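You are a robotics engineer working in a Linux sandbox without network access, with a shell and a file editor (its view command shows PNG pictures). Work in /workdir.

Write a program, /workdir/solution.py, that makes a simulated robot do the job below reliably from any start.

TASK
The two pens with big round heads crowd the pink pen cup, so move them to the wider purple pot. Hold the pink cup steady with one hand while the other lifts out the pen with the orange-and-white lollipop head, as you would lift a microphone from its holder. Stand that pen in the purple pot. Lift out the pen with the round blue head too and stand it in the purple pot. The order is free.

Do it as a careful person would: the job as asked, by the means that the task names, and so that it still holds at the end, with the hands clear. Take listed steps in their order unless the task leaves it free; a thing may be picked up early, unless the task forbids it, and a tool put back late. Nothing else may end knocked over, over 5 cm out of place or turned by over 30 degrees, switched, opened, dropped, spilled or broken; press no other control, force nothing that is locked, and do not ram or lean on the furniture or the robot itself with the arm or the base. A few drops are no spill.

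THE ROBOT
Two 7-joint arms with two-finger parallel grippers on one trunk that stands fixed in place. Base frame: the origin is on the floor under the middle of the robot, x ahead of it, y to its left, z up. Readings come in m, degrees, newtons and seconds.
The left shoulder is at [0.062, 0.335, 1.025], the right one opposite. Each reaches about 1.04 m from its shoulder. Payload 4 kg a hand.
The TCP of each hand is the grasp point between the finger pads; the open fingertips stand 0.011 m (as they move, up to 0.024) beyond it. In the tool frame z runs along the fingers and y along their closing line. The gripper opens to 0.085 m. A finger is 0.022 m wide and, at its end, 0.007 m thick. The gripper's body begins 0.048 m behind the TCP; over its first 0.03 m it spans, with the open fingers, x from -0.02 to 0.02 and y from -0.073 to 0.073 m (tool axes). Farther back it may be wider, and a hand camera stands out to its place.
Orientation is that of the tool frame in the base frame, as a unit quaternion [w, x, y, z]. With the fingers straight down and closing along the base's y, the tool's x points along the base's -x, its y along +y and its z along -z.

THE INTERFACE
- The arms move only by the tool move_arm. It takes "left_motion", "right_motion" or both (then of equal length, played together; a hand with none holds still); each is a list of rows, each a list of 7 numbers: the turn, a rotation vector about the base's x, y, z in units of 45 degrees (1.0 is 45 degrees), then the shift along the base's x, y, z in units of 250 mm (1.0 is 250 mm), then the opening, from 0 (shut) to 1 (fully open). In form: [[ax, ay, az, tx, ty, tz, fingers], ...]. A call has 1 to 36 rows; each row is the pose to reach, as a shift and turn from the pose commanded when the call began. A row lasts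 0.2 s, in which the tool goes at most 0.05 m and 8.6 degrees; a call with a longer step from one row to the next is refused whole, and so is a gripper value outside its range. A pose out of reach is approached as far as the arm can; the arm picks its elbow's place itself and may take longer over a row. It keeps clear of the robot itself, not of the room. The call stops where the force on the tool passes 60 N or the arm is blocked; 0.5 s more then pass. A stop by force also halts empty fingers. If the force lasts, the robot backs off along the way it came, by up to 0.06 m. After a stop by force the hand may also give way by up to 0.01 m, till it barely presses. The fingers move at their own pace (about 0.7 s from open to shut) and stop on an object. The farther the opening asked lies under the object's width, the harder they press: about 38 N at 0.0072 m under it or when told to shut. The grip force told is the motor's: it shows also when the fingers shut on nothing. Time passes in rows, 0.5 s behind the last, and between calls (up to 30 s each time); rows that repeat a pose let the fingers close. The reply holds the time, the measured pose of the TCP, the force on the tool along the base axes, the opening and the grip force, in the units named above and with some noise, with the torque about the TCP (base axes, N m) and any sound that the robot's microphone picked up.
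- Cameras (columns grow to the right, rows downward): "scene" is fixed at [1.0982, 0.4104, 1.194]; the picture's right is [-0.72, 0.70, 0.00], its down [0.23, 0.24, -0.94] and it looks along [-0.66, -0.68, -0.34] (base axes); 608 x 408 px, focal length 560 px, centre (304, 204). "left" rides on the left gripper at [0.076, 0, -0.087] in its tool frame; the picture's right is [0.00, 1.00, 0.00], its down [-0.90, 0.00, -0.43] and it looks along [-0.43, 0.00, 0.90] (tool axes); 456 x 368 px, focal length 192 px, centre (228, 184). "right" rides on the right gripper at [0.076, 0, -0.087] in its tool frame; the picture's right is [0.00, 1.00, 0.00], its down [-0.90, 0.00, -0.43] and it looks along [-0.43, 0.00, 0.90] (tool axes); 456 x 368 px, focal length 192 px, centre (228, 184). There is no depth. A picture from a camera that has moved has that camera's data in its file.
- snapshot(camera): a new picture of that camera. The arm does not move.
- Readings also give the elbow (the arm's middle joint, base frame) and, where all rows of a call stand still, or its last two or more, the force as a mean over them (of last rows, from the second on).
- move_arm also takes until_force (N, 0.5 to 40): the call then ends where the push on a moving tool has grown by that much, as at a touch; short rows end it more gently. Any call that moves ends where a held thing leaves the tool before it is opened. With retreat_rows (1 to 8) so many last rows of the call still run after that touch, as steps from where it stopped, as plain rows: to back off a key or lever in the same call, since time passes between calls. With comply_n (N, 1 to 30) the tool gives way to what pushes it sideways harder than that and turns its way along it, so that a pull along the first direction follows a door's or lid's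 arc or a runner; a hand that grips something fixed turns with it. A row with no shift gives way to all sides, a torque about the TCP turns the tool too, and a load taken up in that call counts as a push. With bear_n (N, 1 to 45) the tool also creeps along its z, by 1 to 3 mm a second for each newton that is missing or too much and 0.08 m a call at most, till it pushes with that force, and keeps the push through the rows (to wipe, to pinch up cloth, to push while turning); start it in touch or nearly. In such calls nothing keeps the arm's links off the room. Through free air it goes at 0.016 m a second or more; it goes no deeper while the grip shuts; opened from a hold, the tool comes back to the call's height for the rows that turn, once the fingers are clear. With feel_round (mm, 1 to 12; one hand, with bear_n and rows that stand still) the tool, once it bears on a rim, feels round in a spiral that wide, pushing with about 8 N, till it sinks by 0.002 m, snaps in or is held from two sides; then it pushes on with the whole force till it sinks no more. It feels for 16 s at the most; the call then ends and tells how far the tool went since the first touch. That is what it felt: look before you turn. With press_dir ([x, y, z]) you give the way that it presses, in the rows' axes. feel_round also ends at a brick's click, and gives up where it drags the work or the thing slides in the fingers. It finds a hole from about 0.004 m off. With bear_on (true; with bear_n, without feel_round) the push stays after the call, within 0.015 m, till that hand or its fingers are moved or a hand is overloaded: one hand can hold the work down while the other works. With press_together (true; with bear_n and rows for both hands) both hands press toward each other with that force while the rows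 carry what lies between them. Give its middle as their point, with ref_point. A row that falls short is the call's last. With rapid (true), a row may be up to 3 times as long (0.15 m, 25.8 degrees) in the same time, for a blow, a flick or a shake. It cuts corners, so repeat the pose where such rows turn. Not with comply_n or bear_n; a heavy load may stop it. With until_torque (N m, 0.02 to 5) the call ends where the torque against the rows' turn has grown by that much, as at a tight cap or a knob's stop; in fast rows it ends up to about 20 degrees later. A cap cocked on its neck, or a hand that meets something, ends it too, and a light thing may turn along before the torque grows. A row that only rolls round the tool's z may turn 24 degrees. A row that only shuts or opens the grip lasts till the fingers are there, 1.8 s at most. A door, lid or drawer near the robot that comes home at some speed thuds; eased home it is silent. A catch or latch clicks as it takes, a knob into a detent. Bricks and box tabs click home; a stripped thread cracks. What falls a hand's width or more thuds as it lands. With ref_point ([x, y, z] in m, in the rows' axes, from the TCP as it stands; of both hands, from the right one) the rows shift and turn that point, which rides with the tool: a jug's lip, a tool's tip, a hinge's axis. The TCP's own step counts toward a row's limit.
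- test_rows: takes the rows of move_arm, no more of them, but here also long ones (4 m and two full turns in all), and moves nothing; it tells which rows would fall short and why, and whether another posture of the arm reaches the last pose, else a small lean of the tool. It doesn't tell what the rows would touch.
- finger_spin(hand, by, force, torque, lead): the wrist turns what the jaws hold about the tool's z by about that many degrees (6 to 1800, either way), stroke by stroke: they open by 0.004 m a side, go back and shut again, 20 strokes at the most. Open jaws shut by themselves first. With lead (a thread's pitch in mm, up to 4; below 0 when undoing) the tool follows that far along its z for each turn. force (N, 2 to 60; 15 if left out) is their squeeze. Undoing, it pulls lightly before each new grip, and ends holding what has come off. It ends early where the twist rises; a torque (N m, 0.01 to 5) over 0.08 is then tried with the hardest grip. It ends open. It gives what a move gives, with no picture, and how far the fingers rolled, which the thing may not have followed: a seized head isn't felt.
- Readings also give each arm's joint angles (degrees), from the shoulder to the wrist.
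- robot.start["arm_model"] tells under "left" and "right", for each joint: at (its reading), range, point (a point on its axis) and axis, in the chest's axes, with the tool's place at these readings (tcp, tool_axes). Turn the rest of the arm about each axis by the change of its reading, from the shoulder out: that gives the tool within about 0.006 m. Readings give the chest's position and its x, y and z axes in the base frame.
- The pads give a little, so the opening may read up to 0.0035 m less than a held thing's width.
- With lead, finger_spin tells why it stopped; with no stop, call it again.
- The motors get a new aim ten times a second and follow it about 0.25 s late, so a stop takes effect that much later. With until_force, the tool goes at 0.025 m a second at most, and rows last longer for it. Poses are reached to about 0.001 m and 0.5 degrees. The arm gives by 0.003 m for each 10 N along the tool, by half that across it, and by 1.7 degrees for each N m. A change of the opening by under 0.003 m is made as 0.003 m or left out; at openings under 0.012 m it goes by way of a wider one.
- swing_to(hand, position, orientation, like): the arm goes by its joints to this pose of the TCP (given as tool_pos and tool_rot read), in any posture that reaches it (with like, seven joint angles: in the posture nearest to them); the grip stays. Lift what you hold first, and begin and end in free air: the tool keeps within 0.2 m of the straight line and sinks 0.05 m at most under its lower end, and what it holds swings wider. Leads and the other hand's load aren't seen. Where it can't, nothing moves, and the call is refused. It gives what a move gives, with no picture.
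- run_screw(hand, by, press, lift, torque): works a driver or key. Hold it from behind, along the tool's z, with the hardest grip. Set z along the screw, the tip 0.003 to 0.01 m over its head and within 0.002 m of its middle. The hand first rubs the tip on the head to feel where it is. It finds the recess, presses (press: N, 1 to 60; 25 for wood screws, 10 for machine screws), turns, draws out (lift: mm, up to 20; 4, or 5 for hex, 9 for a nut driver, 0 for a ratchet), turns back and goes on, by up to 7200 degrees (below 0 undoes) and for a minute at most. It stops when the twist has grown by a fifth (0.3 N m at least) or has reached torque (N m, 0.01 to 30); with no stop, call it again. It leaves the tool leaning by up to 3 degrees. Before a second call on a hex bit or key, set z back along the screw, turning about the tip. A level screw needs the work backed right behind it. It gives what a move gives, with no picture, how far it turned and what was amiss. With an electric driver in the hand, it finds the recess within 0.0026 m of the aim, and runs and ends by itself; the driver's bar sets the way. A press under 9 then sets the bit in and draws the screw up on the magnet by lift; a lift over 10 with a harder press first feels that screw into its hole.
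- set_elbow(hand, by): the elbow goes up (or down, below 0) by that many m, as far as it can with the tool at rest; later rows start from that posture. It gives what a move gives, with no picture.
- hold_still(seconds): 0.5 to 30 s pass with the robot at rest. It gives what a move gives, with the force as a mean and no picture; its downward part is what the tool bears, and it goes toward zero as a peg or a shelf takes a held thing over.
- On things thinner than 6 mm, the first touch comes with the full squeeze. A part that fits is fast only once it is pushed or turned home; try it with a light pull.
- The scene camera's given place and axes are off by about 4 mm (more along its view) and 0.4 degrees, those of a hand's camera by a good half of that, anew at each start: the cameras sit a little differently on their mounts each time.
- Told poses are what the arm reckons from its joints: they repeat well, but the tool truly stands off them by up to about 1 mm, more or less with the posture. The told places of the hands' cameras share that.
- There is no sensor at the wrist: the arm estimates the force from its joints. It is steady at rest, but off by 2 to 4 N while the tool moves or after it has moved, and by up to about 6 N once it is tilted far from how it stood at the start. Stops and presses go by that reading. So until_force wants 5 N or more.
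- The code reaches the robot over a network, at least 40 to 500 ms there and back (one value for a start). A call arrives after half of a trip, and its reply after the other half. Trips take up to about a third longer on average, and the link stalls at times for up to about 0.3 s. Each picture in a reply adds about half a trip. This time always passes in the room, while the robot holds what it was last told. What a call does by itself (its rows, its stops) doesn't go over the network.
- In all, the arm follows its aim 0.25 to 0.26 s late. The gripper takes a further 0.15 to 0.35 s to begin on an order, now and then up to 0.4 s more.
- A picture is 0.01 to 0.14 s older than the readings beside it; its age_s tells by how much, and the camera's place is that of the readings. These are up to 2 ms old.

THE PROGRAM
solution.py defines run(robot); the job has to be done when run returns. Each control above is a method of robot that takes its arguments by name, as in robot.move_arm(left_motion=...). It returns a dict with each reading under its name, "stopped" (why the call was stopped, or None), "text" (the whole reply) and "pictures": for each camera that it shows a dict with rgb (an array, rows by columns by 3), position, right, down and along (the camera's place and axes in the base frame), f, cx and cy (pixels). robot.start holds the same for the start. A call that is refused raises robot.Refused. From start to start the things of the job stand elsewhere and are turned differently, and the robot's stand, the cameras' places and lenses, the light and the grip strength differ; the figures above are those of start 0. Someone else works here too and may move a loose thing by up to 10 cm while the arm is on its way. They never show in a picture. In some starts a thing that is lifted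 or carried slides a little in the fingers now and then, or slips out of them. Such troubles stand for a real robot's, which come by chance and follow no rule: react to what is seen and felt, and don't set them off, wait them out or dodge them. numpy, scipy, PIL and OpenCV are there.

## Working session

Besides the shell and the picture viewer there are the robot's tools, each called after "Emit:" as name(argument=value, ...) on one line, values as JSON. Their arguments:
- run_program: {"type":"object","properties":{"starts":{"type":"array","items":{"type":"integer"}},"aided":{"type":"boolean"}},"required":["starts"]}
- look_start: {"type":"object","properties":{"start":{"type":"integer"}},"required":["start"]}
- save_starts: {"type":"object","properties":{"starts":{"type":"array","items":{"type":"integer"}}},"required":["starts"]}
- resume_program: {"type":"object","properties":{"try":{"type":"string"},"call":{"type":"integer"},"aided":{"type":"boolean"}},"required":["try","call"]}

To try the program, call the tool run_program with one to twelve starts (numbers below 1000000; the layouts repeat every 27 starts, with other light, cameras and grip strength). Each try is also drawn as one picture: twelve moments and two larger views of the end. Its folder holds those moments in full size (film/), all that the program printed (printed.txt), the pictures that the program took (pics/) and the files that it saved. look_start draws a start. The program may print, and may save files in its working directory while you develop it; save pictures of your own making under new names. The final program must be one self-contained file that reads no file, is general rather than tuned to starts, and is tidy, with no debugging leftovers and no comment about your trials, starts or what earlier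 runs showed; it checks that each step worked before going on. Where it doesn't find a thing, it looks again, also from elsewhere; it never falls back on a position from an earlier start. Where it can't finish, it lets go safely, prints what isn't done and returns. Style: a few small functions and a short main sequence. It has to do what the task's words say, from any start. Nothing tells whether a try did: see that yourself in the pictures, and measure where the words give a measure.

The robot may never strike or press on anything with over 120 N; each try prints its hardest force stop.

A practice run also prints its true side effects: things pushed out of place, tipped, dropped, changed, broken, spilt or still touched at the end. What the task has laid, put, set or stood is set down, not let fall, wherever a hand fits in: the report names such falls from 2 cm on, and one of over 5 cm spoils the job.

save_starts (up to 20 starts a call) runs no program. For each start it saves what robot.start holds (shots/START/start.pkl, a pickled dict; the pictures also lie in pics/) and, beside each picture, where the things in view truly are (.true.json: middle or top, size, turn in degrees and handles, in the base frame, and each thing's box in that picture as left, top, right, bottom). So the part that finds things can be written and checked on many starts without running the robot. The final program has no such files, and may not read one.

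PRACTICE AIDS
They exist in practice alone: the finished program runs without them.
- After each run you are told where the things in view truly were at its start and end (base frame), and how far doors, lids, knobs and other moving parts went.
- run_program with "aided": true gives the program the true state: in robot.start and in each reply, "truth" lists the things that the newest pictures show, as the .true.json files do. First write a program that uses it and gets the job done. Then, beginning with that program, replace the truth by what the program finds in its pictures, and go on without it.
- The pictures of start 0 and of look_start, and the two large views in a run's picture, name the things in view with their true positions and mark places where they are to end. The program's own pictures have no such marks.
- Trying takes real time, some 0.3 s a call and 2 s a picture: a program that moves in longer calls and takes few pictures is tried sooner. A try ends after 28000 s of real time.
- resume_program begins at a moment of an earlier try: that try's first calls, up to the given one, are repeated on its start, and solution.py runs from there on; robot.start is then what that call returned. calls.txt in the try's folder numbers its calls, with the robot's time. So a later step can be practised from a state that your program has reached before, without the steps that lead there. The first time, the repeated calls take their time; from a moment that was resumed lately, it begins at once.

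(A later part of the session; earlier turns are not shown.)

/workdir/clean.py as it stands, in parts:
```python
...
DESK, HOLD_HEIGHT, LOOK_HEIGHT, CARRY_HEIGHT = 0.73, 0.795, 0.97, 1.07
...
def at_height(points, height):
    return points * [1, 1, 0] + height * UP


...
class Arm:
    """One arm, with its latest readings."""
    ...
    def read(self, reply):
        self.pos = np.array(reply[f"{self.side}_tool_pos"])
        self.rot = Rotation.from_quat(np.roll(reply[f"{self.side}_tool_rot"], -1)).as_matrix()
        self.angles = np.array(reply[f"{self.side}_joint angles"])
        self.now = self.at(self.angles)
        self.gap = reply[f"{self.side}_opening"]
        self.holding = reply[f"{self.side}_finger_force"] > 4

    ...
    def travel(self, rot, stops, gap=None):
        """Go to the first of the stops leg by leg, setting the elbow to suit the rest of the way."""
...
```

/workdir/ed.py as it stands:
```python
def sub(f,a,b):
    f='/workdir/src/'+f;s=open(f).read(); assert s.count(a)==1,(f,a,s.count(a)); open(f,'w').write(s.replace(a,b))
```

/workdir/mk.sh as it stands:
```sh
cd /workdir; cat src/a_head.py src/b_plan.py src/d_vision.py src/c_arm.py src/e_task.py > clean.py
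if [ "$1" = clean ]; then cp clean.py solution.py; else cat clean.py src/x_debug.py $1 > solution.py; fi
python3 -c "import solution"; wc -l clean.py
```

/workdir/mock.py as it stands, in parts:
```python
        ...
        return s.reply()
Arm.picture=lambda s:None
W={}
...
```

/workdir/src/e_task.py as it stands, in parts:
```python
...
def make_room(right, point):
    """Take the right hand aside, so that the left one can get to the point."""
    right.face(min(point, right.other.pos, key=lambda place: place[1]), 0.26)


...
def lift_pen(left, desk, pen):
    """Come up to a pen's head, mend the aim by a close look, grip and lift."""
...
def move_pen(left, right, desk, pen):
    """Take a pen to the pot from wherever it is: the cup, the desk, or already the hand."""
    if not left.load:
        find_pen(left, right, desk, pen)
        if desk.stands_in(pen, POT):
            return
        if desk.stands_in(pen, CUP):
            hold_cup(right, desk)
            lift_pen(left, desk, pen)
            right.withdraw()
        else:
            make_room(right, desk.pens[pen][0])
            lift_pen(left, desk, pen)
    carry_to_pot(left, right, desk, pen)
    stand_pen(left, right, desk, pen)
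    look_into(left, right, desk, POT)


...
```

```bash
cd /workdir && cat src/d_vision.py; cat runs/023*/printed.txt | tail -30; cat runs/023*/log.txt | cut -c1-220 | head -80
```

```text
# ---------------------------------------------------------------- seeing

class View:
    """A hand camera's picture, as maps of how well each pixel fits each colour."""

    def __init__(self, picture):
        self.position = np.array(picture["position"])
        self.axes = np.array([picture["right"], picture["down"], picture["along"]])
        self.focal, self.centre = picture["f"], np.array([picture["cx"], picture["cy"]]) - 0.5
        log = np.log(cv2.GaussianBlur(picture["rgb"].astype(np.float32), (0, 0), 0.7) + 6)
        light, tint = log.mean(2), log[..., ::2] - log[..., 1:2]
        tint -= np.median(tint[light > np.median(light)], 0)
        hue, chroma = np.degrees(np.arctan2(tint[..., 1], tint[..., 0])), length(tint)
        dark = np.clip(np.percentile(light, 70) - light - 0.2, 0, 0.7)
        self.maps = {"light": light, "black": dark * np.clip(2 - chroma / 0.2, 0, 1)}
        for name, (middle, tolerance, full) in COLOURS.items():
            self.maps[name] = (np.clip(2 - 2 * np.abs(hue - middle) / tolerance, 0, 1)
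                               * np.clip(1.3 * chroma / full - 0.3, 0, 1))

    def sample(self, name, points):
        """A map's values where points in space appear."""
        local = (points - self.position) @ self.axes.T
        pixel = self.centre + self.focal * local[..., :2] / np.maximum(local[..., 2:], 1e-3)
        return map_coordinates(self.maps[name], [pixel[..., 1], pixel[..., 0]], order=1)


def search(score, centre, spans, step, finest=0.0005):
    """Best point and its score on ever finer grids; score takes points and the grid's step."""
    spans = np.array(spans, float)
    while True:
        ticks = [np.arange(-n, n + 1) * step for n in np.ceil(spans / step)]
        points = centre + np.stack(np.meshgrid(*ticks), -1).reshape(-1, 3)
        scores = score(points, step)
        centre = points[scores.argmax()]
        if step <= finest:
            return centre, scores.max()
        spans, step = np.minimum(spans, 1.5 * step), step / 2


def mount_error(view, pos, rot):
    """How far a hand camera sits off its told place, going by where it sees its open fingers."""
    edges = np.array(GRIPPER_EDGES) / 1000
    edges = np.concatenate([edges, edges * [1, -1, 1]]) @ rot.T + pos
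    points = np.linspace(edges[:, 0], edges[:, 1], 10)[1:-1]
    rays = points - view.position
    across = unit(np.cross(rays, edges[:, 1] - edges[:, 0])) * length(rays)[..., None]

    def score(errors, step):
        seen, aside = points - (errors @ rot.T)[:, None, None], across * max(0.005, 9 * step)
        jump = view.sample("light", seen + aside) - view.sample("light", seen - aside)
        return np.tanh(2 * np.abs(jump)).mean((1, 2))
    return search(score, np.zeros(3), [0.007, 0.007, 0.01], 0.0012)[0]


def vessel_outline(vessel, feet, eye, grow):
    """Points on the outline, seen from eye, of a vessel standing at each of feet."""
    offset = eye - feet
    facing = np.arctan2(offset[:, 1:2], offset[:, :1])
    half = np.arccos(vessel.radius / np.maximum(vessel.radius, np.hypot(offset[:, :1], offset[:, 1:2])))
    arc, side = np.linspace(-1, 1, 14), np.linspace(0, 1, 12)[1:-1]
    angle = facing + np.hstack([half * arc, np.pi + (np.pi - half) * arc, half + 0 * side, -half + 0 * side])
    level = np.concatenate([0 * arc, 0 * arc + 1, side, side])
    radius = vessel.foot_radius + level * (vessel.radius - vessel.foot_radius) + grow
    height = level * (vessel.height + grow) - grow / 2
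    return feet[:, None] + np.stack([radius * np.cos(angle), radius * np.sin(angle), height + 0 * angle], -1)


def fit_vessel(views, vessel, near, span):
    """Middle of a vessel's foot within span of near, and how well its outline fits."""
    def score(feet, step):
        grow = max(step, 0.002)
        return np.mean([view.sample(vessel.colour, vessel_outline(vessel, feet, view.position, -grow))
                        - view.sample(vessel.colour, vessel_outline(vessel, feet, view.position, grow))
                        for view in views], (0, 2))
    return search(score, at_height(near, DESK), [span, span, 0], 0.008)


def fit_ball(views, colour, radius, near, spans):
    """Centre of a ball within spans of near, and how well its outline fits in all views."""
    cos, sin, _ = circle(1, 24).T[..., None]

    def outline_fit(view, centres, grow):
        ray = unit(centres - view.position)[:, None]
        across = unit(np.cross(ray, view.axes[1]))
        ring = cos * across + sin * np.cross(ray, across)
        core, inside, outside = (view.sample(colour, centres[:, None] + r * ring).mean(1)
                                 for r in (radius / 2, radius - grow, radius + grow))
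        return 0.25 * core + 0.75 * inside - outside

    def score(centres, step):
        scores = np.full(len(centres), -1.0)
        probes = centres[:, None] + circle(radius / 2, 3)
        likely = np.argsort(-np.prod([view.sample(colour, probes).mean(1) + 0.05 for view in views], 0))[:3000]
        fits = [outline_fit(view, centres[likely], max(0.7 * step, 0.0013)) for view in views]
        scores[likely] = (np.mean(fits, 0) + np.min(fits, 0)) / 2
        return scores
    return search(score, near, spans, radius / 3)


def fit_shaft(views, pen, head, likely_feet):
    """A pen's foot, and the length of shaft seen; where little shows, the likely feet decide."""
    along, piece = np.linspace(pen.radius + 0.003, pen.length - 0.003, 24, retstep=True)

    def score(turns, step):
        ways, seen = Rotation.from_rotvec(turns).apply(-UP), []
        line = head + along[:, None] * ways[:, None]
        for view in views:
            flank = np.cross(head - view.position, ways)[:, None]
            on, off = (sum(view.sample(pen.shaft_colour, line + side * width * unit(flank)) for side in (-1, 1)) / 2
                       for width in (0.0018, 0.0075))
            size = length(flank) * length(head - view.position) / length(line - view.position) ** 2
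            seen.append(piece * ((on - off) * size).sum(1))
        surprise = length(head + pen.length * ways[:, None] - likely_feet).min(1)
        return np.mean(seen, 0) - np.minimum(4 * surprise ** 2, 0.015)
    turn, seen = search(score, np.zeros(3), [2.2, 2.2, 0], 0.035, 0.01)
    return head + pen.length * Rotation.from_rotvec(turn).apply(-UP), seen


Trouble: no free way for the left hand
Trouble: no free way for the left hand
Trouble: no free way for the left hand
Trouble: no free way for the left hand
Trouble: no free way for the left hand
Trouble: no free way for the left hand
Trouble: no free way for the left hand
Trouble: no free way for the left hand
Trouble: no free way for the left hand
Trouble: no free way for the left hand
Not done: the lollipop pen does not stand in the purple pot.
Not done: the blue pen does not stand in the purple pot.
END [('loll', 85, [-98, -38, -38]), ('blue', 9, [-172, -121, 39])]
106.7 swing r [ 0.79  -0.187  1.004] [49 10 -2] g85.2 f0 F[ 0 -2  2] el[ 0.36 -0.63  1.06] q[-44  86 -88  85  44  11  44]  
109.4 swing r [ 0.636 -0.242  1.022] [42 40 -1] g85.2 f0 F[2 0 3] el[ 0.22 -0.58  1.32] q[-55  46 -76 104  32  21  20]  
111.5 swing l [ 0.895 -0.09   1.086] [-32  25 -16] g21.1 f0 F[-2 -2 -4] el[0.45 0.29 1.17] q[  7  71 -81  41  95  37 -42]  
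114.7 swing l [ 0.7   -0.073  1.069] [-35  42 -22] g21.1 f0 F[-2 -2 -2] el[0.42 0.36 1.24] q[ -2  61 -88  74  94  60 -68]  
117.1 swing l [0.543 0.067 1.032] [-10  48  -2] g21.1 f0 F[-2 -1 -2] el[0.37 0.41 1.3 ] q[-13  51 -96 108  93  82 -93]  
snap 0 left
snap 1 right
  fit_vessel pink cup v[0, 1] [ 0.798 -0.079  0.73 ] 0.546 (0.3s)
  fit_vessel purple pot v[0, 1] [0.989 0.037 0.73 ] 0.589 (0.3s)
120.2 set_e r [ 0.636 -0.242  1.022] [43 40 -1] g85.2 f0 F[-1  1  1] el[ 0.22 -0.57  1.33] q[-54  44 -73 104  24  19  27]  
122.5 move_ r [ 0.753 -0.336  0.97 ] [80 12  0] g85.2 f0 F[-2  0  2] el[ 0.39 -0.59  1.01] q[-37  92 -98  30  20  88  87]  
124.5 move_ l [0.584 0.039 1.016] [-13  44  -2] g84.8 f0 F[-2 -1 -3] el[0.39 0.4  1.27] q[-10  55 -91 106 103  78 -93]  
126.1 move_ l [0.624 0.012 1.001] [-15  39  -1] g84.8 f0 F[-2  0 -3] el[0.41 0.38 1.25] q[ -7  59 -86 104 113  74 -92]  
127.6 move_ l [ 0.665 -0.017  0.985] [-18  35  -1] g84.8 f0 F[-3 -2 -2] el[0.43 0.37 1.22] q[ -4  63 -82 100 121  70 -92]  
128.9 move_ l [ 0.704 -0.044  0.971] [-20  30   0] g84.8 f0 F[-2 -2 -2] el[0.45 0.36 1.19] q[ -2  68 -78  96 131  65 -91]  
131.8 move_ r [ 0.773 -0.228  0.97 ] [80 12  0] g85.2 f0 F[-2  0  4] el[ 0.41 -0.56  1.01] q[-32  93 -98  40  22  74  83]  
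snap 2 left
snap 3 right
  fit_vessel pink cup v[2, 3] [ 0.798 -0.079  0.73 ] 0.581 (0.1s)
  fit_vessel purple pot v[2, 3] [0.988 0.036 0.73 ] 0.732 (0.1s)
  fit_ball orange v[2, 3] [0.837 0.04  0.752] 0.241 (0.2s)
  fit_shaft lollipop pen v[2, 3] [ 0.952 -0.06   0.734] 0.074 (0.4s)
  fit_ball blue v[2, 3] [ 0.827 -0.086  0.889] 0.637 (0.3s)
  fit_shaft blue pen v[2, 3] [ 0.804 -0.082  0.735] 0.029 (0.4s)
  fit_ball lilac v[2, 3] [ 0.774 -0.065  0.886] 0.365 (0.1s)
  fit_ball black v[2, 3] [ 0.794 -0.053  0.878] 0.454 (0.1s)
137.4 move_ r [ 0.659 -0.297  0.971] [80 12  0] g85.2 f0 F[-1 -1  3] el[ 0.3  -0.67  1.  ] q[-53  94 -98  68  22  68  79]  
138.9 move_ l [ 0.695 -0.005  0.97 ] [-20  30   0] g84.8 f0 F[-2 -2 -3] el[0.44 0.39 1.2 ] q[ -8  67 -79 102 132  65 -93]  
140.1 move_ l [0.686 0.034 0.97 ] [-20  30   0] g84.8 f0 F[-2 -3 -2] el[0.43 0.43 1.2 ] q[-14  66 -81 107 133  64 -93]  
143.6 move_ r [ 0.754 -0.149  0.97 ] [80 12  0] g85.2 f0 F[-1  0  2] el[ 0.41 -0.56  1.01] q[-32  93 -96  54  21  60  80]  
snap 4 left
snap 5 right
  fit_vessel pink cup v[4, 5] [ 0.799 -0.078  0.73 ] 0.569 (0.1s)
  fit_vessel purple pot v[4, 5] [0.989 0.037 0.73 ] 0.638 (0.1s)
  fit_ball orange v[4, 5] [0.843 0.044 0.748] 0.484 (0.3s)
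  fit_shaft lollipop pen v[4, 5] [ 0.954 -0.06   0.726] 0.047 (0.5s)
  fit_ball blue v[4, 5] [ 0.827 -0.086  0.889] 0.633 (0.5s)
  fit_shaft blue pen v[4, 5] [ 0.805 -0.079  0.735] 0.037 (0.5s)
149.7 move_ r [ 0.641 -0.221  0.969] [80 12  0] g85.2 f0 F[-1 -1  3] el[ 0.31 -0.67  1.  ] q[-51  94 -96  80  23  54  75]  
151.1 move_ l [0.715 0.047 0.97 ] [-15  30   0] g84.8 f0 F[-3 -1 -2] el[0.43 0.42 1.2 ] q[-12  66 -79 102 131  66 -93]  
152.3 move_ l [0.744 0.061 0.97 ] [-10  30   0] g84.8 f0 F[-3 -2 -2] el[0.44 0.41 1.19] q[-11  67 -78  97 131  67 -93]  
156.0 move_ r [ 0.817 -0.105  0.97 ] [80 12  0] g85.2 f0 F[ 1 -1  2] el[ 0.46 -0.47  1.02] q[-18  92 -96  30  20  69  83]  
snap 6 left
snap 7 right
  fit_vessel pink cup v[6, 7] [ 0.8   -0.079  0.73 ] 0.407 (0.1s)
  fit_vessel purple pot v[6, 7] [0.988 0.036 0.73 ] 0.642 (0.1s)
  fit_ball orange v[6, 7] [0.841 0.043 0.75 ] 0.525 (0.2s)
  fit_shaft lollipop pen v[6, 7] [ 0.953 -0.061  0.731] 0.098 (0.4s)
159.8 move_ r [ 0.796 -0.212  0.969] [80 12  0] g85.2 f0 F[-1  0  1] el[ 0.43 -0.53  1.02] q[-26  92 -98  30  20  77  85]  
  choose left n784 [-63  43 178] gaps [67, 66, 91, 90, 86, 213] (4.3s)
165.5 set_e l [0.745 0.062 0.97 ] [-10  30   0] g84.8 f0 F[-3 -3 -2] el[0.45 0.42 1.15] q[-11  74 -87  97 134  74 -87]  
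167.0 move_ l [0.755 0.064 0.97 ] [ -9  38 -19] g44.9 f0 F[-3 -2 -2] el[0.46 0.41 1.13] q[-10  76 -94  88 125  77 -94]  
168.7 move_ l [0.767 0.067 0.97 ] [-11  46 -41] g44.9 f0 F[-2 -1 -2] el[0.46 0.4  1.12] q[  -8   78 -100   78  118   80 -102]  
170.2 move_ l [0.778 0.069 0.97 ] [-19  53 -67] g44.9 f0 F[-1  1 -2] el[0.47 0.39 1.11] q[  -7   79 -106   67  110   81 -108]  
171.8 move_ l [0.789 0.072 0.97 ] [-32  56 -97] g44.9 f0 F[-2 -1 -2] el[0.47 0.39 1.1 ] q[  -7   80 -110   58  104   81 -117]  
173.5 move_ l [0.8   0.075 0.97 ] [ -47   55 -129] g44.9 f0 F[-2  0 -2] el[0.47 0.4  1.09] q[  -7   82 -116   50   99   80 -126]  
175.3 move_ l [0.811 0.078 0.97 ] [ -58   51 -158] g44.9 f0 F[ 0  0 -2] el[0.47 0.4  1.07] q[  -8   85 -122   44   95   79 -136]  
176.9 move_ l [0.823 0.08  0.97 ] [-63  43 178] g44.9 f0 F[-2 -1 -2] el[0.47 0.42 1.04] q[ -10   89 -126   44   92   75 -150]  
179.2 move_ l [0.822 0.08  0.788] [-63  43 178] g44.9 f0 F[-2 -1 -2] el[0.45 0.43 0.92] q[ -12  106 -123   51   97   64 -146]  
snap 8 left
  fit_ball orange v[8] [0.842 0.045 0.746] 0.767 (0.0s)
182.7 move_ l [0.838 0.052 0.754] [-63  43 178] g44.9 f0 F[-3 -1 -3] el[0.46 0.4  0.91] q[  -8  106 -122   43   96   60 -141]  
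184.7 move_ l [0.838 0.052 0.754] [-63  43 178] g32.9 f22 F[-4 -1 -1] el[0.46 0.4  0.91] q[  -8  106 -122   43   96   60 -141]  
187.6 move_ l [0.837 0.05  0.969] [-63  43 178] g32.9 f21 F[-2 -1 -2] el[0.48 0.38 1.05] q[  -5   87 -126   37   92   74 -148]  
190.0 move_ r [ 0.858 -0.188  0.97 ] [60 12  0] g85.2 f0 F[-1  0  3] el[ 0.41 -0.56  1.01] q[-31  92 -95  52  26  42  72]  
209.2 move_ l [0.837 0.05  0.969] [-63  43 178] g32.9 f21 F[-2 -1 -2] el[0.48 0.38 1.05] q[  -5   87 -126   37   92   74 -148]  
211.1 move_ l [0.836 0.05  1.071] [-63  43 178] g32.9 f22 F[-2 -1 -2] el[0.46 0.33 1.14] q[   2   75 -128   18   90   80 -141]  
212.2 move_ r [ 0.858 -0.188  0.97 ] [60 12  0] g85.2 f0 F[-1  0  3] el[ 0.41 -0.56  1.01] q[-31  92 -95  52  26  42  72]  
230.2 move_ l [0.837 0.05  1.071] [-63  43 178] g32.9 f21 F[-2 -1 -2] el[0.46 0.34 1.14] q[   1   75 -128   19   90   80 -141]  
231.1 move_ l [0.837 0.05  1.071] [-63  43 178] g32.9 f21 F[-2 -1 -2] el[0.46 0.34 1.14] q[   1   75 -128   19   90   80 -141]  
232.4 move_ r [ 0.859 -0.19   0.97 ] [60 12  0] g85.2 f0 F[-2  1  2] el[ 0.41 -0.56  1.01] q[-31  92 -95  52  26  42  72]  
250.8 move_ l [0.837 0.05  1.07 ] [-63  43 178] g32.9 f22 F[-2 -1 -3] el[0.46 0.33 1.14] q[   2   75 -128   18   90   80 -141]  
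251.7 move_ l [0.837 0.05  1.07 ] [-63  43 178] g32.9 f22 F[-2 -1 -2] el[0.46 0.33 1.14] q[   2   75 -128   18   90   80 -141]  
253.0 move_ r [ 0.858 -0.189  0.971] [60 12  0] g85.2 f0 F[-2  0  2] el[ 0.41 -0.56  1.01] q[-31  92 -95  52  26  42  72]  
277.0 move_ l [0.837 0.05  1.07 ] [-63  43 178] g32.9 f22 F[-2 -2 -3] el[0.46 0.33 1.14] q[   2   75 -128   18   90   80 -141]  
277.9 move_ l [0.837 0.05  1.071] [-63  43 178] g32.9 f21 F[-2 -1 -3] el[0.46 0.33 1.14] q[   2   75 -128   18   90   80 -141]  
279.1 move_ r [ 0.859 -0.189  0.969] [60 12  0] g85.2 f0 F[-2 -1  2] el[ 0.41 -0.56  1.01] q[-31  93 -95  52  26  42  73]  
300.0 move_ l [0.837 0.05  1.071] [-63  43 178] g32.9 f22 F[-2 -1 -3] el[0.46 0.33 1.14] q[   2   75 -128   18   90   80 -141]  
300.9 move_ l [0.838 0.05  1.069] [-63  43 178] g32.9 f22 F[-2 -1 -3] el[0.46 0.34 1.14] q[   2   75 -128   18   90   80 -141]  
302.2 move_ r [ 0.858 -0.189  0.97 ] [60 12  0] g85.2 f0 F[-1 -1  2] el[ 0.41 -0.56  1.02] q[-32  92 -95  52  26  42  72]  
```

```bash
cd /workdir && cat ed.py && python3 - <<'E'
from ed import sub
sub('src/e_task.py','''            make_room(right, desk.pens[pen][0])
            lift_pen(left, desk, pen)
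''','''            make_room(right, desk.pens[pen][0])
            above, upright = at_height(left.pos, CARRY_HEIGHT), left.rot
            lift_pen(left, desk, pen)
            left.travel(upright, above[None])  # back the way it came, which unwinds the wrist
''')
E
sh mk.sh; cat runs/022_start54016/calls.txt | sed -n 48,58p | cut -c1-150
(OMP_NUM_THREADS=1 timeout 500 python3 mock.py desk "range(1000,1007)" > m1.txt 2>&1 &  OMP_NUM_THREADS=1 timeout 500 python3 mock.py desk "range(1007,1014)" > m2.txt 2>&1; wait); cat m1.txt m2.txt | cut -c1-330
```

```text
def sub(f,a,b):
    f='/workdir/src/'+f;s=open(f).read(); assert s.count(a)==1,(f,a,s.count(a)); open(f,'w').write(s.replace(a,b))
798 clean.py
48 94.3 s snapshot
49 98.6 s set_elbow
50 100.2 s move_arm
51 101.4 s move_arm
52 102.3 s move_arm
53 104.9 s move_arm
54 107.1 s move_arm
55 109.3 s move_arm
56 110.8 s move_arm
57 112.2 s move_arm
58 113.7 s move_arm
Traceback (most recent call last):
  File "/workdir/mock.py", line 94, in <module>
    r=[trial(s if s in D else K[s%len(K)],mode,s) for s in L];print(mode,sum(r),'of',len(r))
       ~~~~~^^^^^^^^^^^^^^^^^^^^^^^^^^^^^^^^^^^^^
  File "/workdir/mock.py", line 87, in trial
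    try: run(m)
         ~~~^^^
  File "<string>", line 794, in run
  File "<string>", line 744, in move_pen
  File "<string>", line 672, in lift_pen
AttributeError: 'NoneType' object has no attribute 'position'
Traceback (most recent call last):
  File "/workdir/mock.py", line 94, in <module>
    r=[trial(s if s in D else K[s%len(K)],mode,s) for s in L];print(mode,sum(r),'of',len(r))
       ~~~~~^^^^^^^^^^^^^^^^^^^^^^^^^^^^^^^^^^^^^
  File "/workdir/mock.py", line 87, in trial
    try: run(m)
         ~~~^^^
  File "<string>", line 794, in run
  File "<string>", line 744, in move_pen
  File "<string>", line 672, in lift_pen
AttributeError: 'NoneType' object has no attribute 'position'Traceback (most recent call last):
  File "<stdin>", line 2, in <module>
  File "/workdir/ed.py", line 2, in sub
    f='/workdir/src/'+f;s=open(f).read(); assert s.count(a)==1,(f,a,s.count(a)); open(f,'w').write(s.replace(a,b))
                          ~~~~^^^
FileNotFoundError: [Errno 2] No such file or directory: '/workdir/src/src/e_task.py'
```

```bash
cd /workdir && python3 - <<'E'
from ed import sub
sub('e_task.py','''            make_room(right, desk.pens[pen][0])
            lift_pen(left, desk, pen)
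''','''            make_room(right, desk.pens[pen][0])
            above, upright = at_height(left.pos, CARRY_HEIGHT), left.rot
            lift_pen(left, desk, pen)
            left.travel(upright, above[None])  # back the way it came, which unwinds the wrist
''')
s=open('mock.py').read()
s=s.replace("Arm.picture=lambda s:None","import types;Arm.picture=lambda s:types.SimpleNamespace(position=s.pos+s.rot@[.076,0,-.087])")
open('mock.py','w').write(s)
E
sh mk.sh
(OMP_NUM_THREADS=1 timeout 550 python3 mock.py desk "range(1000,1006)" > m1.txt 2>&1 &  OMP_NUM_THREADS=1 timeout 550 python3 mock.py desk "range(1006,1012)" > m2.txt 2>&1; wait); cat m1.txt m2.txt | cut -c1-330
```

```text
800 clean.py
desk 11 1001 FAIL  n118 e4 worst 17 ('l', 'hand', 'move', 'lift_pen') 40s cup[ 0.8  -0.08] pot[0.878 0.108] blue [0.961 0.084 1.095 0.164] ['no free way fo lift_pen>plan_grip']
desk 14 1004 ok  n81 e10 worst 2 ('l', 'lollipop pen', 'touch', 'stand_pen') 26s cup[ 0.7  -0.13] pot[ 0.588 -0.117] blue [ 0.617 -0.032  0.756  0.04 ] []
desk 5 of 6
desk 18 1008 FAIL  n90 e2 worst 10 ('r', 'blue pen', 'hold_cup', 'move_pen') 40s cup[ 0.8  -0.13] pot[0.852 0.032] loll [ 0.874 -0.079  1.001  0.008] ['no free way fo lift_pen>plan_grip']
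desk 19 1009 FAIL  n207 e5 worst 17 ('r', 'lollipop pen', 'hold_cup', 'move_pen') 53s cup[ 0.75 -0.08] pot[0.942 0.133] blue [1.021 0.152 1.165 0.213] ['no free way fo lift_pen>plan_grip']
desk 21 1011 FAIL  n99 e3 worst 9 ('l', 'hand', 'move', 'lift_pen') 46s cup[ 0.75 -0.08] pot[0.876 0.071] loll [ 0.879 -0.052  0.749  0.03 ] ['no free way fo lift_pen>plan_grip']
desk 3 of 6
```

Emit:
resume_program(try="022_start54016", call=53, aided=true)

```text
start 54016: the program ran to its end; ended at 326 s after 122 calls; force stops 0; side effects: none; picture: runs/024_start54016/film.png
truly, at the start (base frame, m): pink pen cup middle [0.8, -0.08, 0.784], turned -90.0 degrees; lollipop pen middle [0.79, -0.093, 0.817], turned -93.0 degrees; pen pot middle [0.99, 0.035, 0.779], turned -139.0 degrees; blue topper pen middle [0.815, -0.091, 0.818], turned -91.0 degrees; lilac pen middle [0.784, -0.072, 0.813], turned -90.0 degrees; white pen middle [0.797, -0.063, 0.807], turned -90.0 degrees; bookmark ribbon middle [0.643, -0.413, 0.716]
truly, at the end (base frame, m): pink pen cup middle [0.799, -0.079, 0.784], turned -90.0 degrees; lollipop pen middle [0.973, 0.038, 0.804], turned -5.0 degrees; pen pot middle [0.988, 0.036, 0.779], turned -139.0 degrees; blue topper pen middle [0.986, 0.053, 0.805], turned -33.0 degrees; lilac pen middle [0.783, -0.071, 0.813], turned -90.0 degrees; white pen middle [0.797, -0.061, 0.807], turned -88.0 degrees; notebook cover middle [0.833, -0.352, 0.748], turned to -0.0 degrees (shut 0.0, open 182.0); black notebook middle [0.833, -0.352, 0.738], turned -103.0 degrees; bookmark ribbon middle [0.643, -0.413, 0.716]; wooden hanger middle [0.773, 0.371, 0.736], turned 158.0 degrees; monitor middle [1.226, -0.016, 0.886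], turned -89.0 degrees
truly, parts that move: notebook cover turns from 0 (shut) to 182 (open) degrees: -0 at the start, -0 to -0 on the way, -0 at the end; shoe box lid turns from 0 (shut) to 100 (open) degrees: 31.4 at the start, 31.4 to 31.4 on the way, 31.4 at the end; monitor power button slides from 0 (shut) to 2 (open) mm: -0 at the start, -0 to -0 on the way, -0 at the end
END [('loll', 35, [-15, 2, 25]), ('blue', 34, [-2, 17, 26])]
```

View /workdir/runs/024_start54016/film.png

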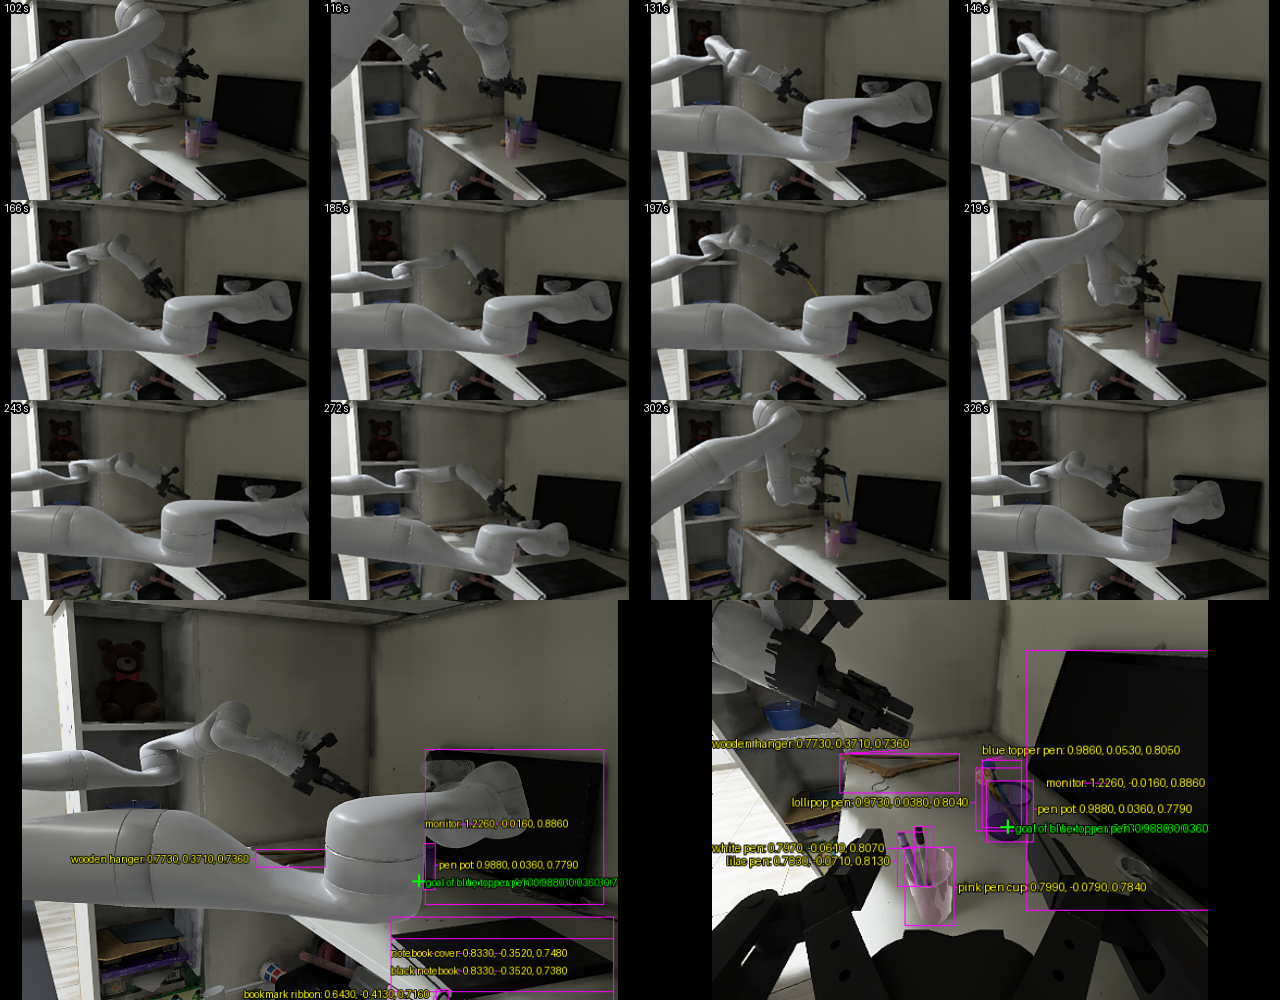

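```bash
cd /workdir && sh mk.sh clean && cmp clean.py solution.py && grep -n "truth\|open(\|pickle\|print" solution.py; awk 'length>120' solution.py | wc -l; python3 -m pyflakes solution.py 2>&1 | head
```

```text
800 clean.py
783:            print(f"Not done: the {pen.name} does not stand in the {POT.name}.")
798:            print("Trouble:", trouble)
0
python3.13: No module named pyflakes
```

Emit:
run_program(starts=[70001,70002,70003,70004,70005,70006,70007,70008,70009,70010,70011,70012])

```text
start 70001: the program ran to its end; ended at 187 s after 111 calls; force stops 0; side effects: none; picture: runs/025_start70001/film.png
truly, at the start (base frame, m): pink pen cup middle [0.75, -0.08, 0.784], turned -90.0 degrees; lollipop pen middle [0.74, -0.093, 0.817], turned -93.0 degrees; pen pot middle [0.751, 0.023, 0.779], turned 110.0 degrees; blue topper pen middle [0.765, -0.091, 0.818], turned -91.0 degrees; lilac pen middle [0.734, -0.072, 0.813], turned -90.0 degrees
truly, at the end (base frame, m): pink pen cup middle [0.749, -0.079, 0.784], turned -90.0 degrees; lollipop pen middle [0.766, 0.026, 0.804], turned 8.0 degrees; pen pot middle [0.751, 0.023, 0.779], turned 110.0 degrees; blue topper pen middle [0.736, 0.024, 0.804], turned 25.0 degrees; lilac pen middle [0.733, -0.071, 0.813], turned -90.0 degrees; white pen middle [0.746, -0.061, 0.807], turned -86.0 degrees; notebook cover middle [0.783, -0.352, 0.748], turned to -0.0 degrees (shut 0.0, open 182.0); black notebook middle [0.783, -0.353, 0.738], turned -103.0 degrees
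truly, parts that move: notebook cover turns from 0 (shut) to 182 (open) degrees: -0 at the start, -0 to -0 on the way, -0 at the end; lamp shade turns from 0 (shut) to -33 (open) degrees: -0 at the start, -0 to -0 on the way, -0 at the end; top pink drawer slides from 0 (shut) to 360 (open) mm: 0 at the start, 0 to 0 on the way, 0 at the end; monitor power button slides from 0 (shut) to 2 (open) mm: -0 at the start, -0 to -0 on the way, -0 at the end

start 70002: the program ran to its end; ended at 227 s after 139 calls; force stops 0; side effects: none; picture: runs/025_start70002/film.png
truly, at the start (base frame, m): pink pen cup middle [0.8, -0.13, 0.784], turned -90.0 degrees; lollipop pen middle [0.79, -0.143, 0.817], turned -93.0 degrees; pen pot middle [0.852, 0.032, 0.779], turned 114.0 degrees; blue topper pen middle [0.815, -0.141, 0.818], turned -91.0 degrees; wooden hanger middle [0.773, 0.321, 0.736], turned 158.0 degrees; lilac pen middle [0.784, -0.122, 0.813], turned -90.0 degrees
truly, at the end (base frame, m): pink pen cup middle [0.803, -0.13, 0.784], turned -92.0 degrees; lollipop pen middle [0.866, 0.031, 0.804], turned -38.0 degrees; pen pot middle [0.852, 0.032, 0.779], turned 114.0 degrees; blue topper pen middle [0.839, 0.023, 0.804], turned -41.0 degrees; lilac pen middle [0.787, -0.12, 0.813], turned -96.0 degrees; white pen middle [0.799, -0.113, 0.807], turned -92.0 degrees; notebook cover middle [0.833, -0.402, 0.748], turned to -0.0 degrees (shut 0.0, open 182.0); black notebook middle [0.833, -0.402, 0.738], turned -103.0 degrees; wooden hanger middle [0.773, 0.321, 0.736], turned 158.0 degrees; bookmark ribbon middle [0.643, -0.463, 0.716]
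truly, parts that move: notebook cover turns from 0 (shut) to 182 (open) degrees: -0 at the start, -0 to -0 on the way, -0 at the end; shoe box lid turns from 0 (shut) to 100 (open) degrees: 31.4 at the start, 31.4 to 31.4 on the way, 31.4 at the end; monitor power button slides from 0 (shut) to 2 (open) mm: -0 at the start, -0 to -0 on the way, -0 at the end
Trouble: the blue pen has moved

start 70003: the program ran to its end; ended at 219 s after 121 calls; force stops 0; side effects: none; picture: runs/025_start70003/film.png
truly, at the start (base frame, m): pink pen cup middle [0.75, -0.08, 0.784], turned -90.0 degrees; lollipop pen middle [0.74, -0.093, 0.817], turned -93.0 degrees; pen pot middle [0.942, 0.133, 0.779], turned 88.0 degrees; blue topper pen middle [0.765, -0.091, 0.818], turned -91.0 degrees; lilac pen middle [0.734, -0.072, 0.813], turned -90.0 degrees; white pen middle [0.747, -0.063, 0.807], turned -90.0 degrees
truly, at the end (base frame, m): pink pen cup middle [0.749, -0.079, 0.784], turned -90.0 degrees; lollipop pen middle [0.955, 0.139, 0.804], turned 22.0 degrees; pen pot middle [0.942, 0.133, 0.779], turned 88.0 degrees; blue topper pen middle [0.933, 0.12, 0.805], turned -176.0 degrees; white pen middle [0.747, -0.062, 0.807], turned -88.0 degrees; lilac pen middle [0.732, -0.071, 0.813], turned -91.0 degrees; wooden hanger middle [0.723, 0.371, 0.736], turned 158.0 degrees; notebook cover middle [0.783, -0.352, 0.748], turned to -0.0 degrees (shut 0.0, open 182.0); black notebook middle [0.783, -0.352, 0.738], turned -103.0 degrees; monitor middle [1.176, -0.016, 0.886], turned -89.0 degrees
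truly, parts that move: notebook cover turns from 0 (shut) to 182 (open) degrees: -0 at the start, -0 to -0 on the way, -0 at the end; shoe box lid turns from 0 (shut) to 100 (open) degrees: 31.4 at the start, 31.4 to 31.4 on the way, 31.4 at the end; top pink drawer slides from 0 (shut) to 360 (open) mm: 0 at the start, 0 to 0 on the way, 0 at the end; monitor power button slides from 0 (shut) to 2 (open) mm: -0 at the start, -0 to -0 on the way, -0 at the end

start 70004: the program ran to its end; ended at 234 s after 115 calls; force stops 0; side effects: none; picture: runs/025_start70004/film.png
truly, at the start (base frame, m): pink pen cup middle [0.75, -0.08, 0.784], turned -90.0 degrees; lollipop pen middle [0.74, -0.093, 0.817], turned -93.0 degrees; pen pot middle [0.966, 0.037, 0.779], turned -13.0 degrees; blue topper pen middle [0.765, -0.091, 0.818], turned -91.0 degrees; lilac pen middle [0.734, -0.072, 0.813], turned -90.0 degrees
truly, at the end (base frame, m): pink pen cup middle [0.75, -0.08, 0.784], turned -90.0 degrees; lollipop pen middle [0.961, 0.049, 0.804], turned -131.0 degrees; pen pot middle [0.966, 0.037, 0.779], turned -13.0 degrees; blue topper pen middle [0.97, 0.056, 0.816], turned -70.0 degrees; lilac pen middle [0.734, -0.072, 0.813], turned -91.0 degrees; white pen middle [0.747, -0.063, 0.807], turned -86.0 degrees; notebook cover middle [0.783, -0.352, 0.748], turned to -0.0 degrees (shut 0.0, open 182.0); black notebook middle [0.783, -0.353, 0.738], turned -103.0 degrees; wooden hanger middle [0.723, 0.371, 0.736], turned 157.0 degrees; bookmark ribbon middle [0.593, -0.413, 0.716]; monitor middle [1.176, -0.017, 0.886], turned -89.0 degrees; monitor power button middle [1.142, -0.227, 0.745], slid to -0.0 (shut 0.0, open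 0.002)
truly, parts that move: notebook cover turns from 0 (shut) to 182 (open) degrees: -0 at the start, -0 to -0 on the way, -0 at the end; lamp shade turns from 0 (shut) to -33 (open) degrees: -0 at the start, -0 to -0 on the way, -0 at the end; shoe box lid turns from 0 (shut) to 100 (open) degrees: 31.4 at the start, 31.4 to 31.4 on the way, 31.4 at the end; top pink drawer slides from 0 (shut) to 360 (open) mm: 0 at the start, 0 to 0 on the way, 0 at the end; monitor power button slides from 0 (shut) to 2 (open) mm: -0 at the start, -0 to -0 on the way, -0 at the end

start 70005: the program ran to its end; ended at 221 s after 135 calls; force stops 0; side effects: none; picture: runs/025_start70005/film.png
truly, at the start (base frame, m): pink pen cup middle [0.75, -0.08, 0.784], turned -90.0 degrees; lollipop pen middle [0.74, -0.093, 0.817], turned -93.0 degrees; pen pot middle [0.876, 0.071, 0.779], turned -122.0 degrees; blue topper pen middle [0.765, -0.091, 0.818], turned -91.0 degrees; lilac pen middle [0.734, -0.072, 0.813], turned -90.0 degrees; bookmark ribbon middle [0.593, -0.413, 0.716]; white pen middle [0.747, -0.063, 0.807], turned -90.0 degrees; notebook cover middle [0.783, -0.352, 0.748], turned to -0.0 degrees (shut 0.0, open 182.0); black notebook middle [0.783, -0.352, 0.738], turned -103.0 degrees
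truly, at the end (base frame, m): pink pen cup middle [0.751, -0.08, 0.784], turned -90.0 degrees; lollipop pen middle [0.869, 0.083, 0.804], turned -103.0 degrees; pen pot middle [0.876, 0.071, 0.779], turned -122.0 degrees; blue topper pen middle [0.886, 0.059, 0.804], turned -83.0 degrees; lilac pen middle [0.735, -0.071, 0.813], turned -91.0 degrees; white pen middle [0.747, -0.062, 0.807], turned -89.0 degrees; notebook cover middle [0.783, -0.352, 0.748], turned to -0.0 degrees (shut 0.0, open 182.0); black notebook middle [0.783, -0.352, 0.738], turned -103.0 degrees; wooden hanger middle [0.723, 0.371, 0.736], turned 158.0 degrees
truly, parts that move: notebook cover turns from 0 (shut) to 182 (open) degrees: -0 at the start, -0 to -0 on the way, -0 at the end; monitor power button slides from 0 (shut) to 2 (open) mm: -0 at the start, -0 to -0 on the way, -0 at the end; top pink drawer slides from 0 (shut) to 360 (open) mm: 0 at the start, 0 to 0 on the way, 0 at the end
Trouble: the blue pen has moved

start 70006: the program ran to its end; ended at 389 s after 209 calls; force stops 0; side effects: none; picture: runs/025_start70006/film.png
truly, at the start (base frame, m): pink pen cup middle [0.8, -0.13, 0.784], turned -90.0 degrees; lollipop pen middle [0.79, -0.143, 0.817], turned -93.0 degrees; pen pot middle [1.0, 0.079, 0.779], turned -98.0 degrees; blue topper pen middle [0.815, -0.141, 0.818], turned -91.0 degrees; bookmark ribbon middle [0.643, -0.463, 0.716]; lilac pen middle [0.784, -0.122, 0.813], turned -90.0 degrees
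truly, at the end (base frame, m): pink pen cup middle [0.801, -0.13, 0.784], turned -91.0 degrees; lollipop pen middle [0.992, 0.09, 0.804], turned -152.0 degrees; pen pot middle [1.0, 0.079, 0.779], turned -98.0 degrees; blue topper pen middle [0.819, -0.137, 0.818], turned -89.0 degrees; lilac pen middle [0.785, -0.122, 0.813], turned -91.0 degrees; white pen middle [0.798, -0.113, 0.807], turned -90.0 degrees; notebook cover middle [0.833, -0.402, 0.748], turned to -0.0 degrees (shut 0.0, open 182.0); black notebook middle [0.833, -0.403, 0.738], turned -103.0 degrees; wooden hanger middle [0.773, 0.321, 0.736], turned 157.0 degrees
truly, parts that move: notebook cover turns from 0 (shut) to 182 (open) degrees: -0 at the start, -0 to -0 on the way, -0 at the end; shoe box lid turns from 0 (shut) to 100 (open) degrees: 31.4 at the start, 31.4 to 31.4 on the way, 31.4 at the end; monitor power button slides from 0 (shut) to 2 (open) mm: -0 at the start, -0 to -0 on the way, -0 at the end; top pink drawer slides from 0 (shut) to 360 (open) mm: 0 at the start, 0 to 0 on the way, 0 at the end
Trouble: the pink cup is not to be seen
Trouble: the pink cup is not to be seen
Trouble: the pink cup is not to be seen
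Trouble: the pink cup is not to be seen
Trouble: the pink cup is not to be seen
Not done: the blue pen does not stand in the purple pot.

start 70007: the program ran to its end; ended at 241 s after 117 calls; force stops 0; side effects: none; picture: runs/025_start70007/film.png
truly, at the start (base frame, m): pink pen cup middle [0.75, -0.08, 0.784], turned -90.0 degrees; lollipop pen middle [0.74, -0.093, 0.817], turned -93.0 degrees; pen pot middle [0.794, 0.118, 0.779], turned 64.0 degrees; blue topper pen middle [0.765, -0.091, 0.818], turned -91.0 degrees; lilac pen middle [0.734, -0.072, 0.813], turned -90.0 degrees; white pen middle [0.747, -0.063, 0.807], turned -90.0 degrees; bookmark ribbon middle [0.593, -0.413, 0.716]; notebook cover middle [0.783, -0.352, 0.748], turned to -0.0 degrees (shut 0.0, open 182.0); black notebook middle [0.783, -0.352, 0.738], turned -103.0 degrees
truly, at the end (base frame, m): pink pen cup middle [0.752, -0.08, 0.784], turned -91.0 degrees; lollipop pen middle [0.801, 0.107, 0.804], turned -136.0 degrees; pen pot middle [0.793, 0.118, 0.779], turned 64.0 degrees; blue topper pen middle [0.777, 0.119, 0.805], turned -66.0 degrees; lilac pen middle [0.735, -0.072, 0.812], turned -95.0 degrees; white pen middle [0.748, -0.062, 0.807], turned -89.0 degrees; notebook cover middle [0.783, -0.352, 0.748], turned to -0.0 degrees (shut 0.0, open 182.0); black notebook middle [0.783, -0.352, 0.738], turned -103.0 degrees; wooden hanger middle [0.723, 0.371, 0.736], turned 158.0 degrees; bookmark ribbon middle [0.593, -0.413, 0.716]
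truly, parts that move: notebook cover turns from 0 (shut) to 182 (open) degrees: -0 at the start, -0 to -0 on the way, -0 at the end; lamp shade turns from 0 (shut) to -33 (open) degrees: -0 at the start, -0 to -0 on the way, -0 at the end; top pink drawer slides from 0 (shut) to 360 (open) mm: 0 at the start, 0 to 0 on the way, 0 at the end; monitor power button slides from 0 (shut) to 2 (open) mm: -0 at the start, -0 to -0 on the way, -0 at the end

start 70008: the program ran to its end; ended at 272 s after 137 calls; force stops 0; side effects: none; picture: runs/025_start70008/film.png
truly, at the start (base frame, m): pink pen cup middle [0.75, -0.08, 0.784], turned -90.0 degrees; lollipop pen middle [0.74, -0.093, 0.817], turned -93.0 degrees; pen pot middle [0.818, 0.043, 0.779], turned -84.0 degrees; blue topper pen middle [0.765, -0.091, 0.818], turned -91.0 degrees; lilac pen middle [0.734, -0.072, 0.813], turned -90.0 degrees; white pen middle [0.747, -0.063, 0.807], turned -90.0 degrees; bookmark ribbon middle [0.593, -0.413, 0.716]; notebook cover middle [0.783, -0.352, 0.748], turned to -0.0 degrees (shut 0.0, open 182.0)
truly, at the end (base frame, m): pink pen cup middle [0.75, -0.079, 0.784], turned -90.0 degrees; lollipop pen middle [0.804, 0.043, 0.804], turned -42.0 degrees; pen pot middle [0.818, 0.043, 0.779], turned -84.0 degrees; blue topper pen middle [0.834, 0.038, 0.805], turned 47.0 degrees; lilac pen middle [0.734, -0.071, 0.813], turned -91.0 degrees; white pen middle [0.747, -0.062, 0.807], turned -86.0 degrees; notebook cover middle [0.783, -0.352, 0.748], turned to -0.0 degrees (shut 0.0, open 182.0); black notebook middle [0.783, -0.352, 0.738], turned -103.0 degrees; wooden hanger middle [0.723, 0.371, 0.736], turned 158.0 degrees
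truly, parts that move: notebook cover turns from 0 (shut) to 182 (open) degrees: -0 at the start, -0 to -0 on the way, -0 at the end; monitor power button slides from 0 (shut) to 2 (open) mm: -0 at the start, -0 to -0 on the way, -0 at the end; top pink drawer slides from 0 (shut) to 360 (open) mm: 0 at the start, 0 to 0 on the way, 0 at the end
Trouble: the blue pen has moved

start 70009: the program ran to its end; ended at 250 s after 140 calls; force stops 0; side effects: none; picture: runs/025_start70009/film.png
truly, at the start (base frame, m): pink pen cup middle [0.8, -0.03, 0.784], turned -90.0 degrees; lollipop pen middle [0.79, -0.043, 0.817], turned -93.0 degrees; pen pot middle [0.834, 0.132, 0.779], turned 3.0 degrees; blue topper pen middle [0.815, -0.041, 0.818], turned -91.0 degrees; bookmark ribbon middle [0.643, -0.363, 0.716]; lilac pen middle [0.784, -0.022, 0.813], turned -90.0 degrees; white pen middle [0.797, -0.013, 0.807], turned -90.0 degrees
truly, at the end (base frame, m): pink pen cup middle [0.802, -0.03, 0.784], turned -91.0 degrees; lollipop pen middle [0.849, 0.135, 0.804], turned -49.0 degrees; pen pot middle [0.835, 0.132, 0.779], turned 3.0 degrees; blue topper pen middle [0.82, 0.128, 0.804], turned -27.0 degrees; lilac pen middle [0.787, -0.02, 0.813], turned -95.0 degrees; white pen middle [0.798, -0.012, 0.807], turned -93.0 degrees; notebook cover middle [0.833, -0.302, 0.748], turned to -0.0 degrees (shut 0.0, open 182.0); black notebook middle [0.833, -0.302, 0.738], turned -103.0 degrees; bookmark ribbon middle [0.643, -0.363, 0.716]; wooden hanger middle [0.773, 0.421, 0.736], turned 158.0 degrees
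truly, parts that move: notebook cover turns from 0 (shut) to 182 (open) degrees: -0 at the start, -0 to -0 on the way, -0 at the end; lamp shade turns from 0 (shut) to -33 (open) degrees: -0 at the start, -0 to -0 on the way, -0 at the end; shoe box lid turns from 0 (shut) to 100 (open) degrees: 31.4 at the start, 31.4 to 31.4 on the way, 31.4 at the end; monitor power button slides from 0 (shut) to 2 (open) mm: -0 at the start, -0 to -0 on the way, -0 at the end; top pink drawer slides from 0 (shut) to 360 (open) mm: 0 at the start, 0 to 0 on the way, 0 at the end
Trouble: the blue pen has moved

start 70010: the program ran to its end; ended at 198 s after 108 calls; force stops 0; side effects: none; picture: runs/025_start70010/film.png
truly, at the start (base frame, m): pink pen cup middle [0.75, -0.08, 0.784], turned -90.0 degrees; lollipop pen middle [0.74, -0.093, 0.817], turned -93.0 degrees; pen pot middle [0.729, 0.082, 0.779], turned -14.0 degrees; blue topper pen middle [0.765, -0.091, 0.818], turned -91.0 degrees; lilac pen middle [0.734, -0.072, 0.813], turned -90.0 degrees; white pen middle [0.747, -0.063, 0.807], turned -90.0 degrees; bookmark ribbon middle [0.593, -0.413, 0.716]; wooden hanger middle [0.723, 0.371, 0.736], turned 158.0 degrees; notebook cover middle [0.783, -0.352, 0.748], turned to -0.0 degrees (shut 0.0, open 182.0); black notebook middle [0.783, -0.352, 0.738], turned -103.0 degrees
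truly, at the end (base frame, m): pink pen cup middle [0.75, -0.08, 0.784], turned -90.0 degrees; lollipop pen middle [0.743, 0.084, 0.804], turned -16.0 degrees; pen pot middle [0.729, 0.082, 0.779], turned -14.0 degrees; blue topper pen middle [0.715, 0.087, 0.804], turned -37.0 degrees; lilac pen middle [0.734, -0.072, 0.813], turned -90.0 degrees; white pen middle [0.747, -0.062, 0.807], turned -86.0 degrees; notebook cover middle [0.783, -0.352, 0.748], turned to -0.0 degrees (shut 0.0, open 182.0); black notebook middle [0.783, -0.352, 0.738], turned -103.0 degrees; wooden hanger middle [0.723, 0.371, 0.736], turned 158.0 degrees
truly, parts that move: notebook cover turns from 0 (shut) to 182 (open) degrees: -0 at the start, -0 to -0 on the way, -0 at the end; monitor power button slides from 0 (shut) to 2 (open) mm: -0 at the start, -0 to -0 on the way, -0 at the end; top pink drawer slides from 0 (shut) to 360 (open) mm: 0 at the start, 0 to 0 on the way, 0 at the end

start 70011: the program ran to its end; ended at 189 s after 107 calls; force stops 0; side effects: none; picture: runs/025_start70011/film.png
truly, at the start (base frame, m): pink pen cup middle [0.8, -0.13, 0.784], turned -90.0 degrees; lollipop pen middle [0.79, -0.143, 0.817], turned -93.0 degrees; pen pot middle [0.723, 0.018, 0.779], turned 100.0 degrees; blue topper pen middle [0.815, -0.141, 0.818], turned -91.0 degrees; white pen middle [0.797, -0.113, 0.807], turned -90.0 degrees; lilac pen middle [0.784, -0.122, 0.813], turned -90.0 degrees; wooden hanger middle [0.773, 0.321, 0.736], turned 157.0 degrees
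truly, at the end (base frame, m): pink pen cup middle [0.799, -0.13, 0.784], turned -90.0 degrees; lollipop pen middle [0.713, 0.028, 0.804], turned -123.0 degrees; pen pot middle [0.723, 0.018, 0.779], turned 100.0 degrees; blue topper pen middle [0.735, 0.009, 0.804], turned -97.0 degrees; lilac pen middle [0.783, -0.122, 0.813], turned -90.0 degrees; white pen middle [0.797, -0.112, 0.807], turned -86.0 degrees; notebook cover middle [0.833, -0.402, 0.748], turned to -0.0 degrees (shut 0.0, open 182.0); bookmark ribbon middle [0.643, -0.463, 0.716]; black notebook middle [0.833, -0.403, 0.738], turned -103.0 degrees; wooden hanger middle [0.773, 0.321, 0.736], turned 157.0 degrees
truly, parts that move: notebook cover turns from 0 (shut) to 182 (open) degrees: -0 at the start, -0 to -0 on the way, -0 at the end; top pink drawer slides from 0 (shut) to 360 (open) mm: 0 at the start, 0 to 0 on the way, 0 at the end; monitor power button slides from 0 (shut) to 2 (open) mm: -0 at the start, -0 to -0 on the way, -0 at the end

start 70012: the program ran to its end; ended at 225 s after 110 calls; force stops 0; side effects: none; picture: runs/025_start70012/film.png
truly, at the start (base frame, m): pink pen cup middle [0.8, -0.08, 0.784], turned -90.0 degrees; lollipop pen middle [0.79, -0.093, 0.817], turned -93.0 degrees; pen pot middle [0.914, -0.032, 0.779], turned -39.0 degrees; blue topper pen middle [0.815, -0.091, 0.818], turned -91.0 degrees; bookmark ribbon middle [0.643, -0.413, 0.716]; lilac pen middle [0.784, -0.072, 0.813], turned -90.0 degrees; white pen middle [0.797, -0.063, 0.807], turned -90.0 degrees
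truly, at the end (base frame, m): pink pen cup middle [0.8, -0.079, 0.784], turned -90.0 degrees; lollipop pen middle [0.909, -0.019, 0.804], turned -149.0 degrees; pen pot middle [0.914, -0.032, 0.779], turned -39.0 degrees; blue topper pen middle [0.908, -0.047, 0.805], turned -96.0 degrees; white pen middle [0.798, -0.061, 0.807], turned -87.0 degrees; lilac pen middle [0.784, -0.071, 0.813], turned -91.0 degrees; notebook cover middle [0.833, -0.352, 0.748], turned to -0.0 degrees (shut 0.0, open 182.0); black notebook middle [0.833, -0.353, 0.738], turned -103.0 degrees
truly, parts that move: notebook cover turns from 0 (shut) to 182 (open) degrees: -0 at the start, -0 to -0 on the way, -0 at the end; monitor power button slides from 0 (shut) to 2 (open) mm: -0 at the start, -0 to -0 on the way, -0 at the end; top pink drawer slides from 0 (shut) to 360 (open) mm: 0 at the start, 0 to 0 on the way, 0 at the end
```

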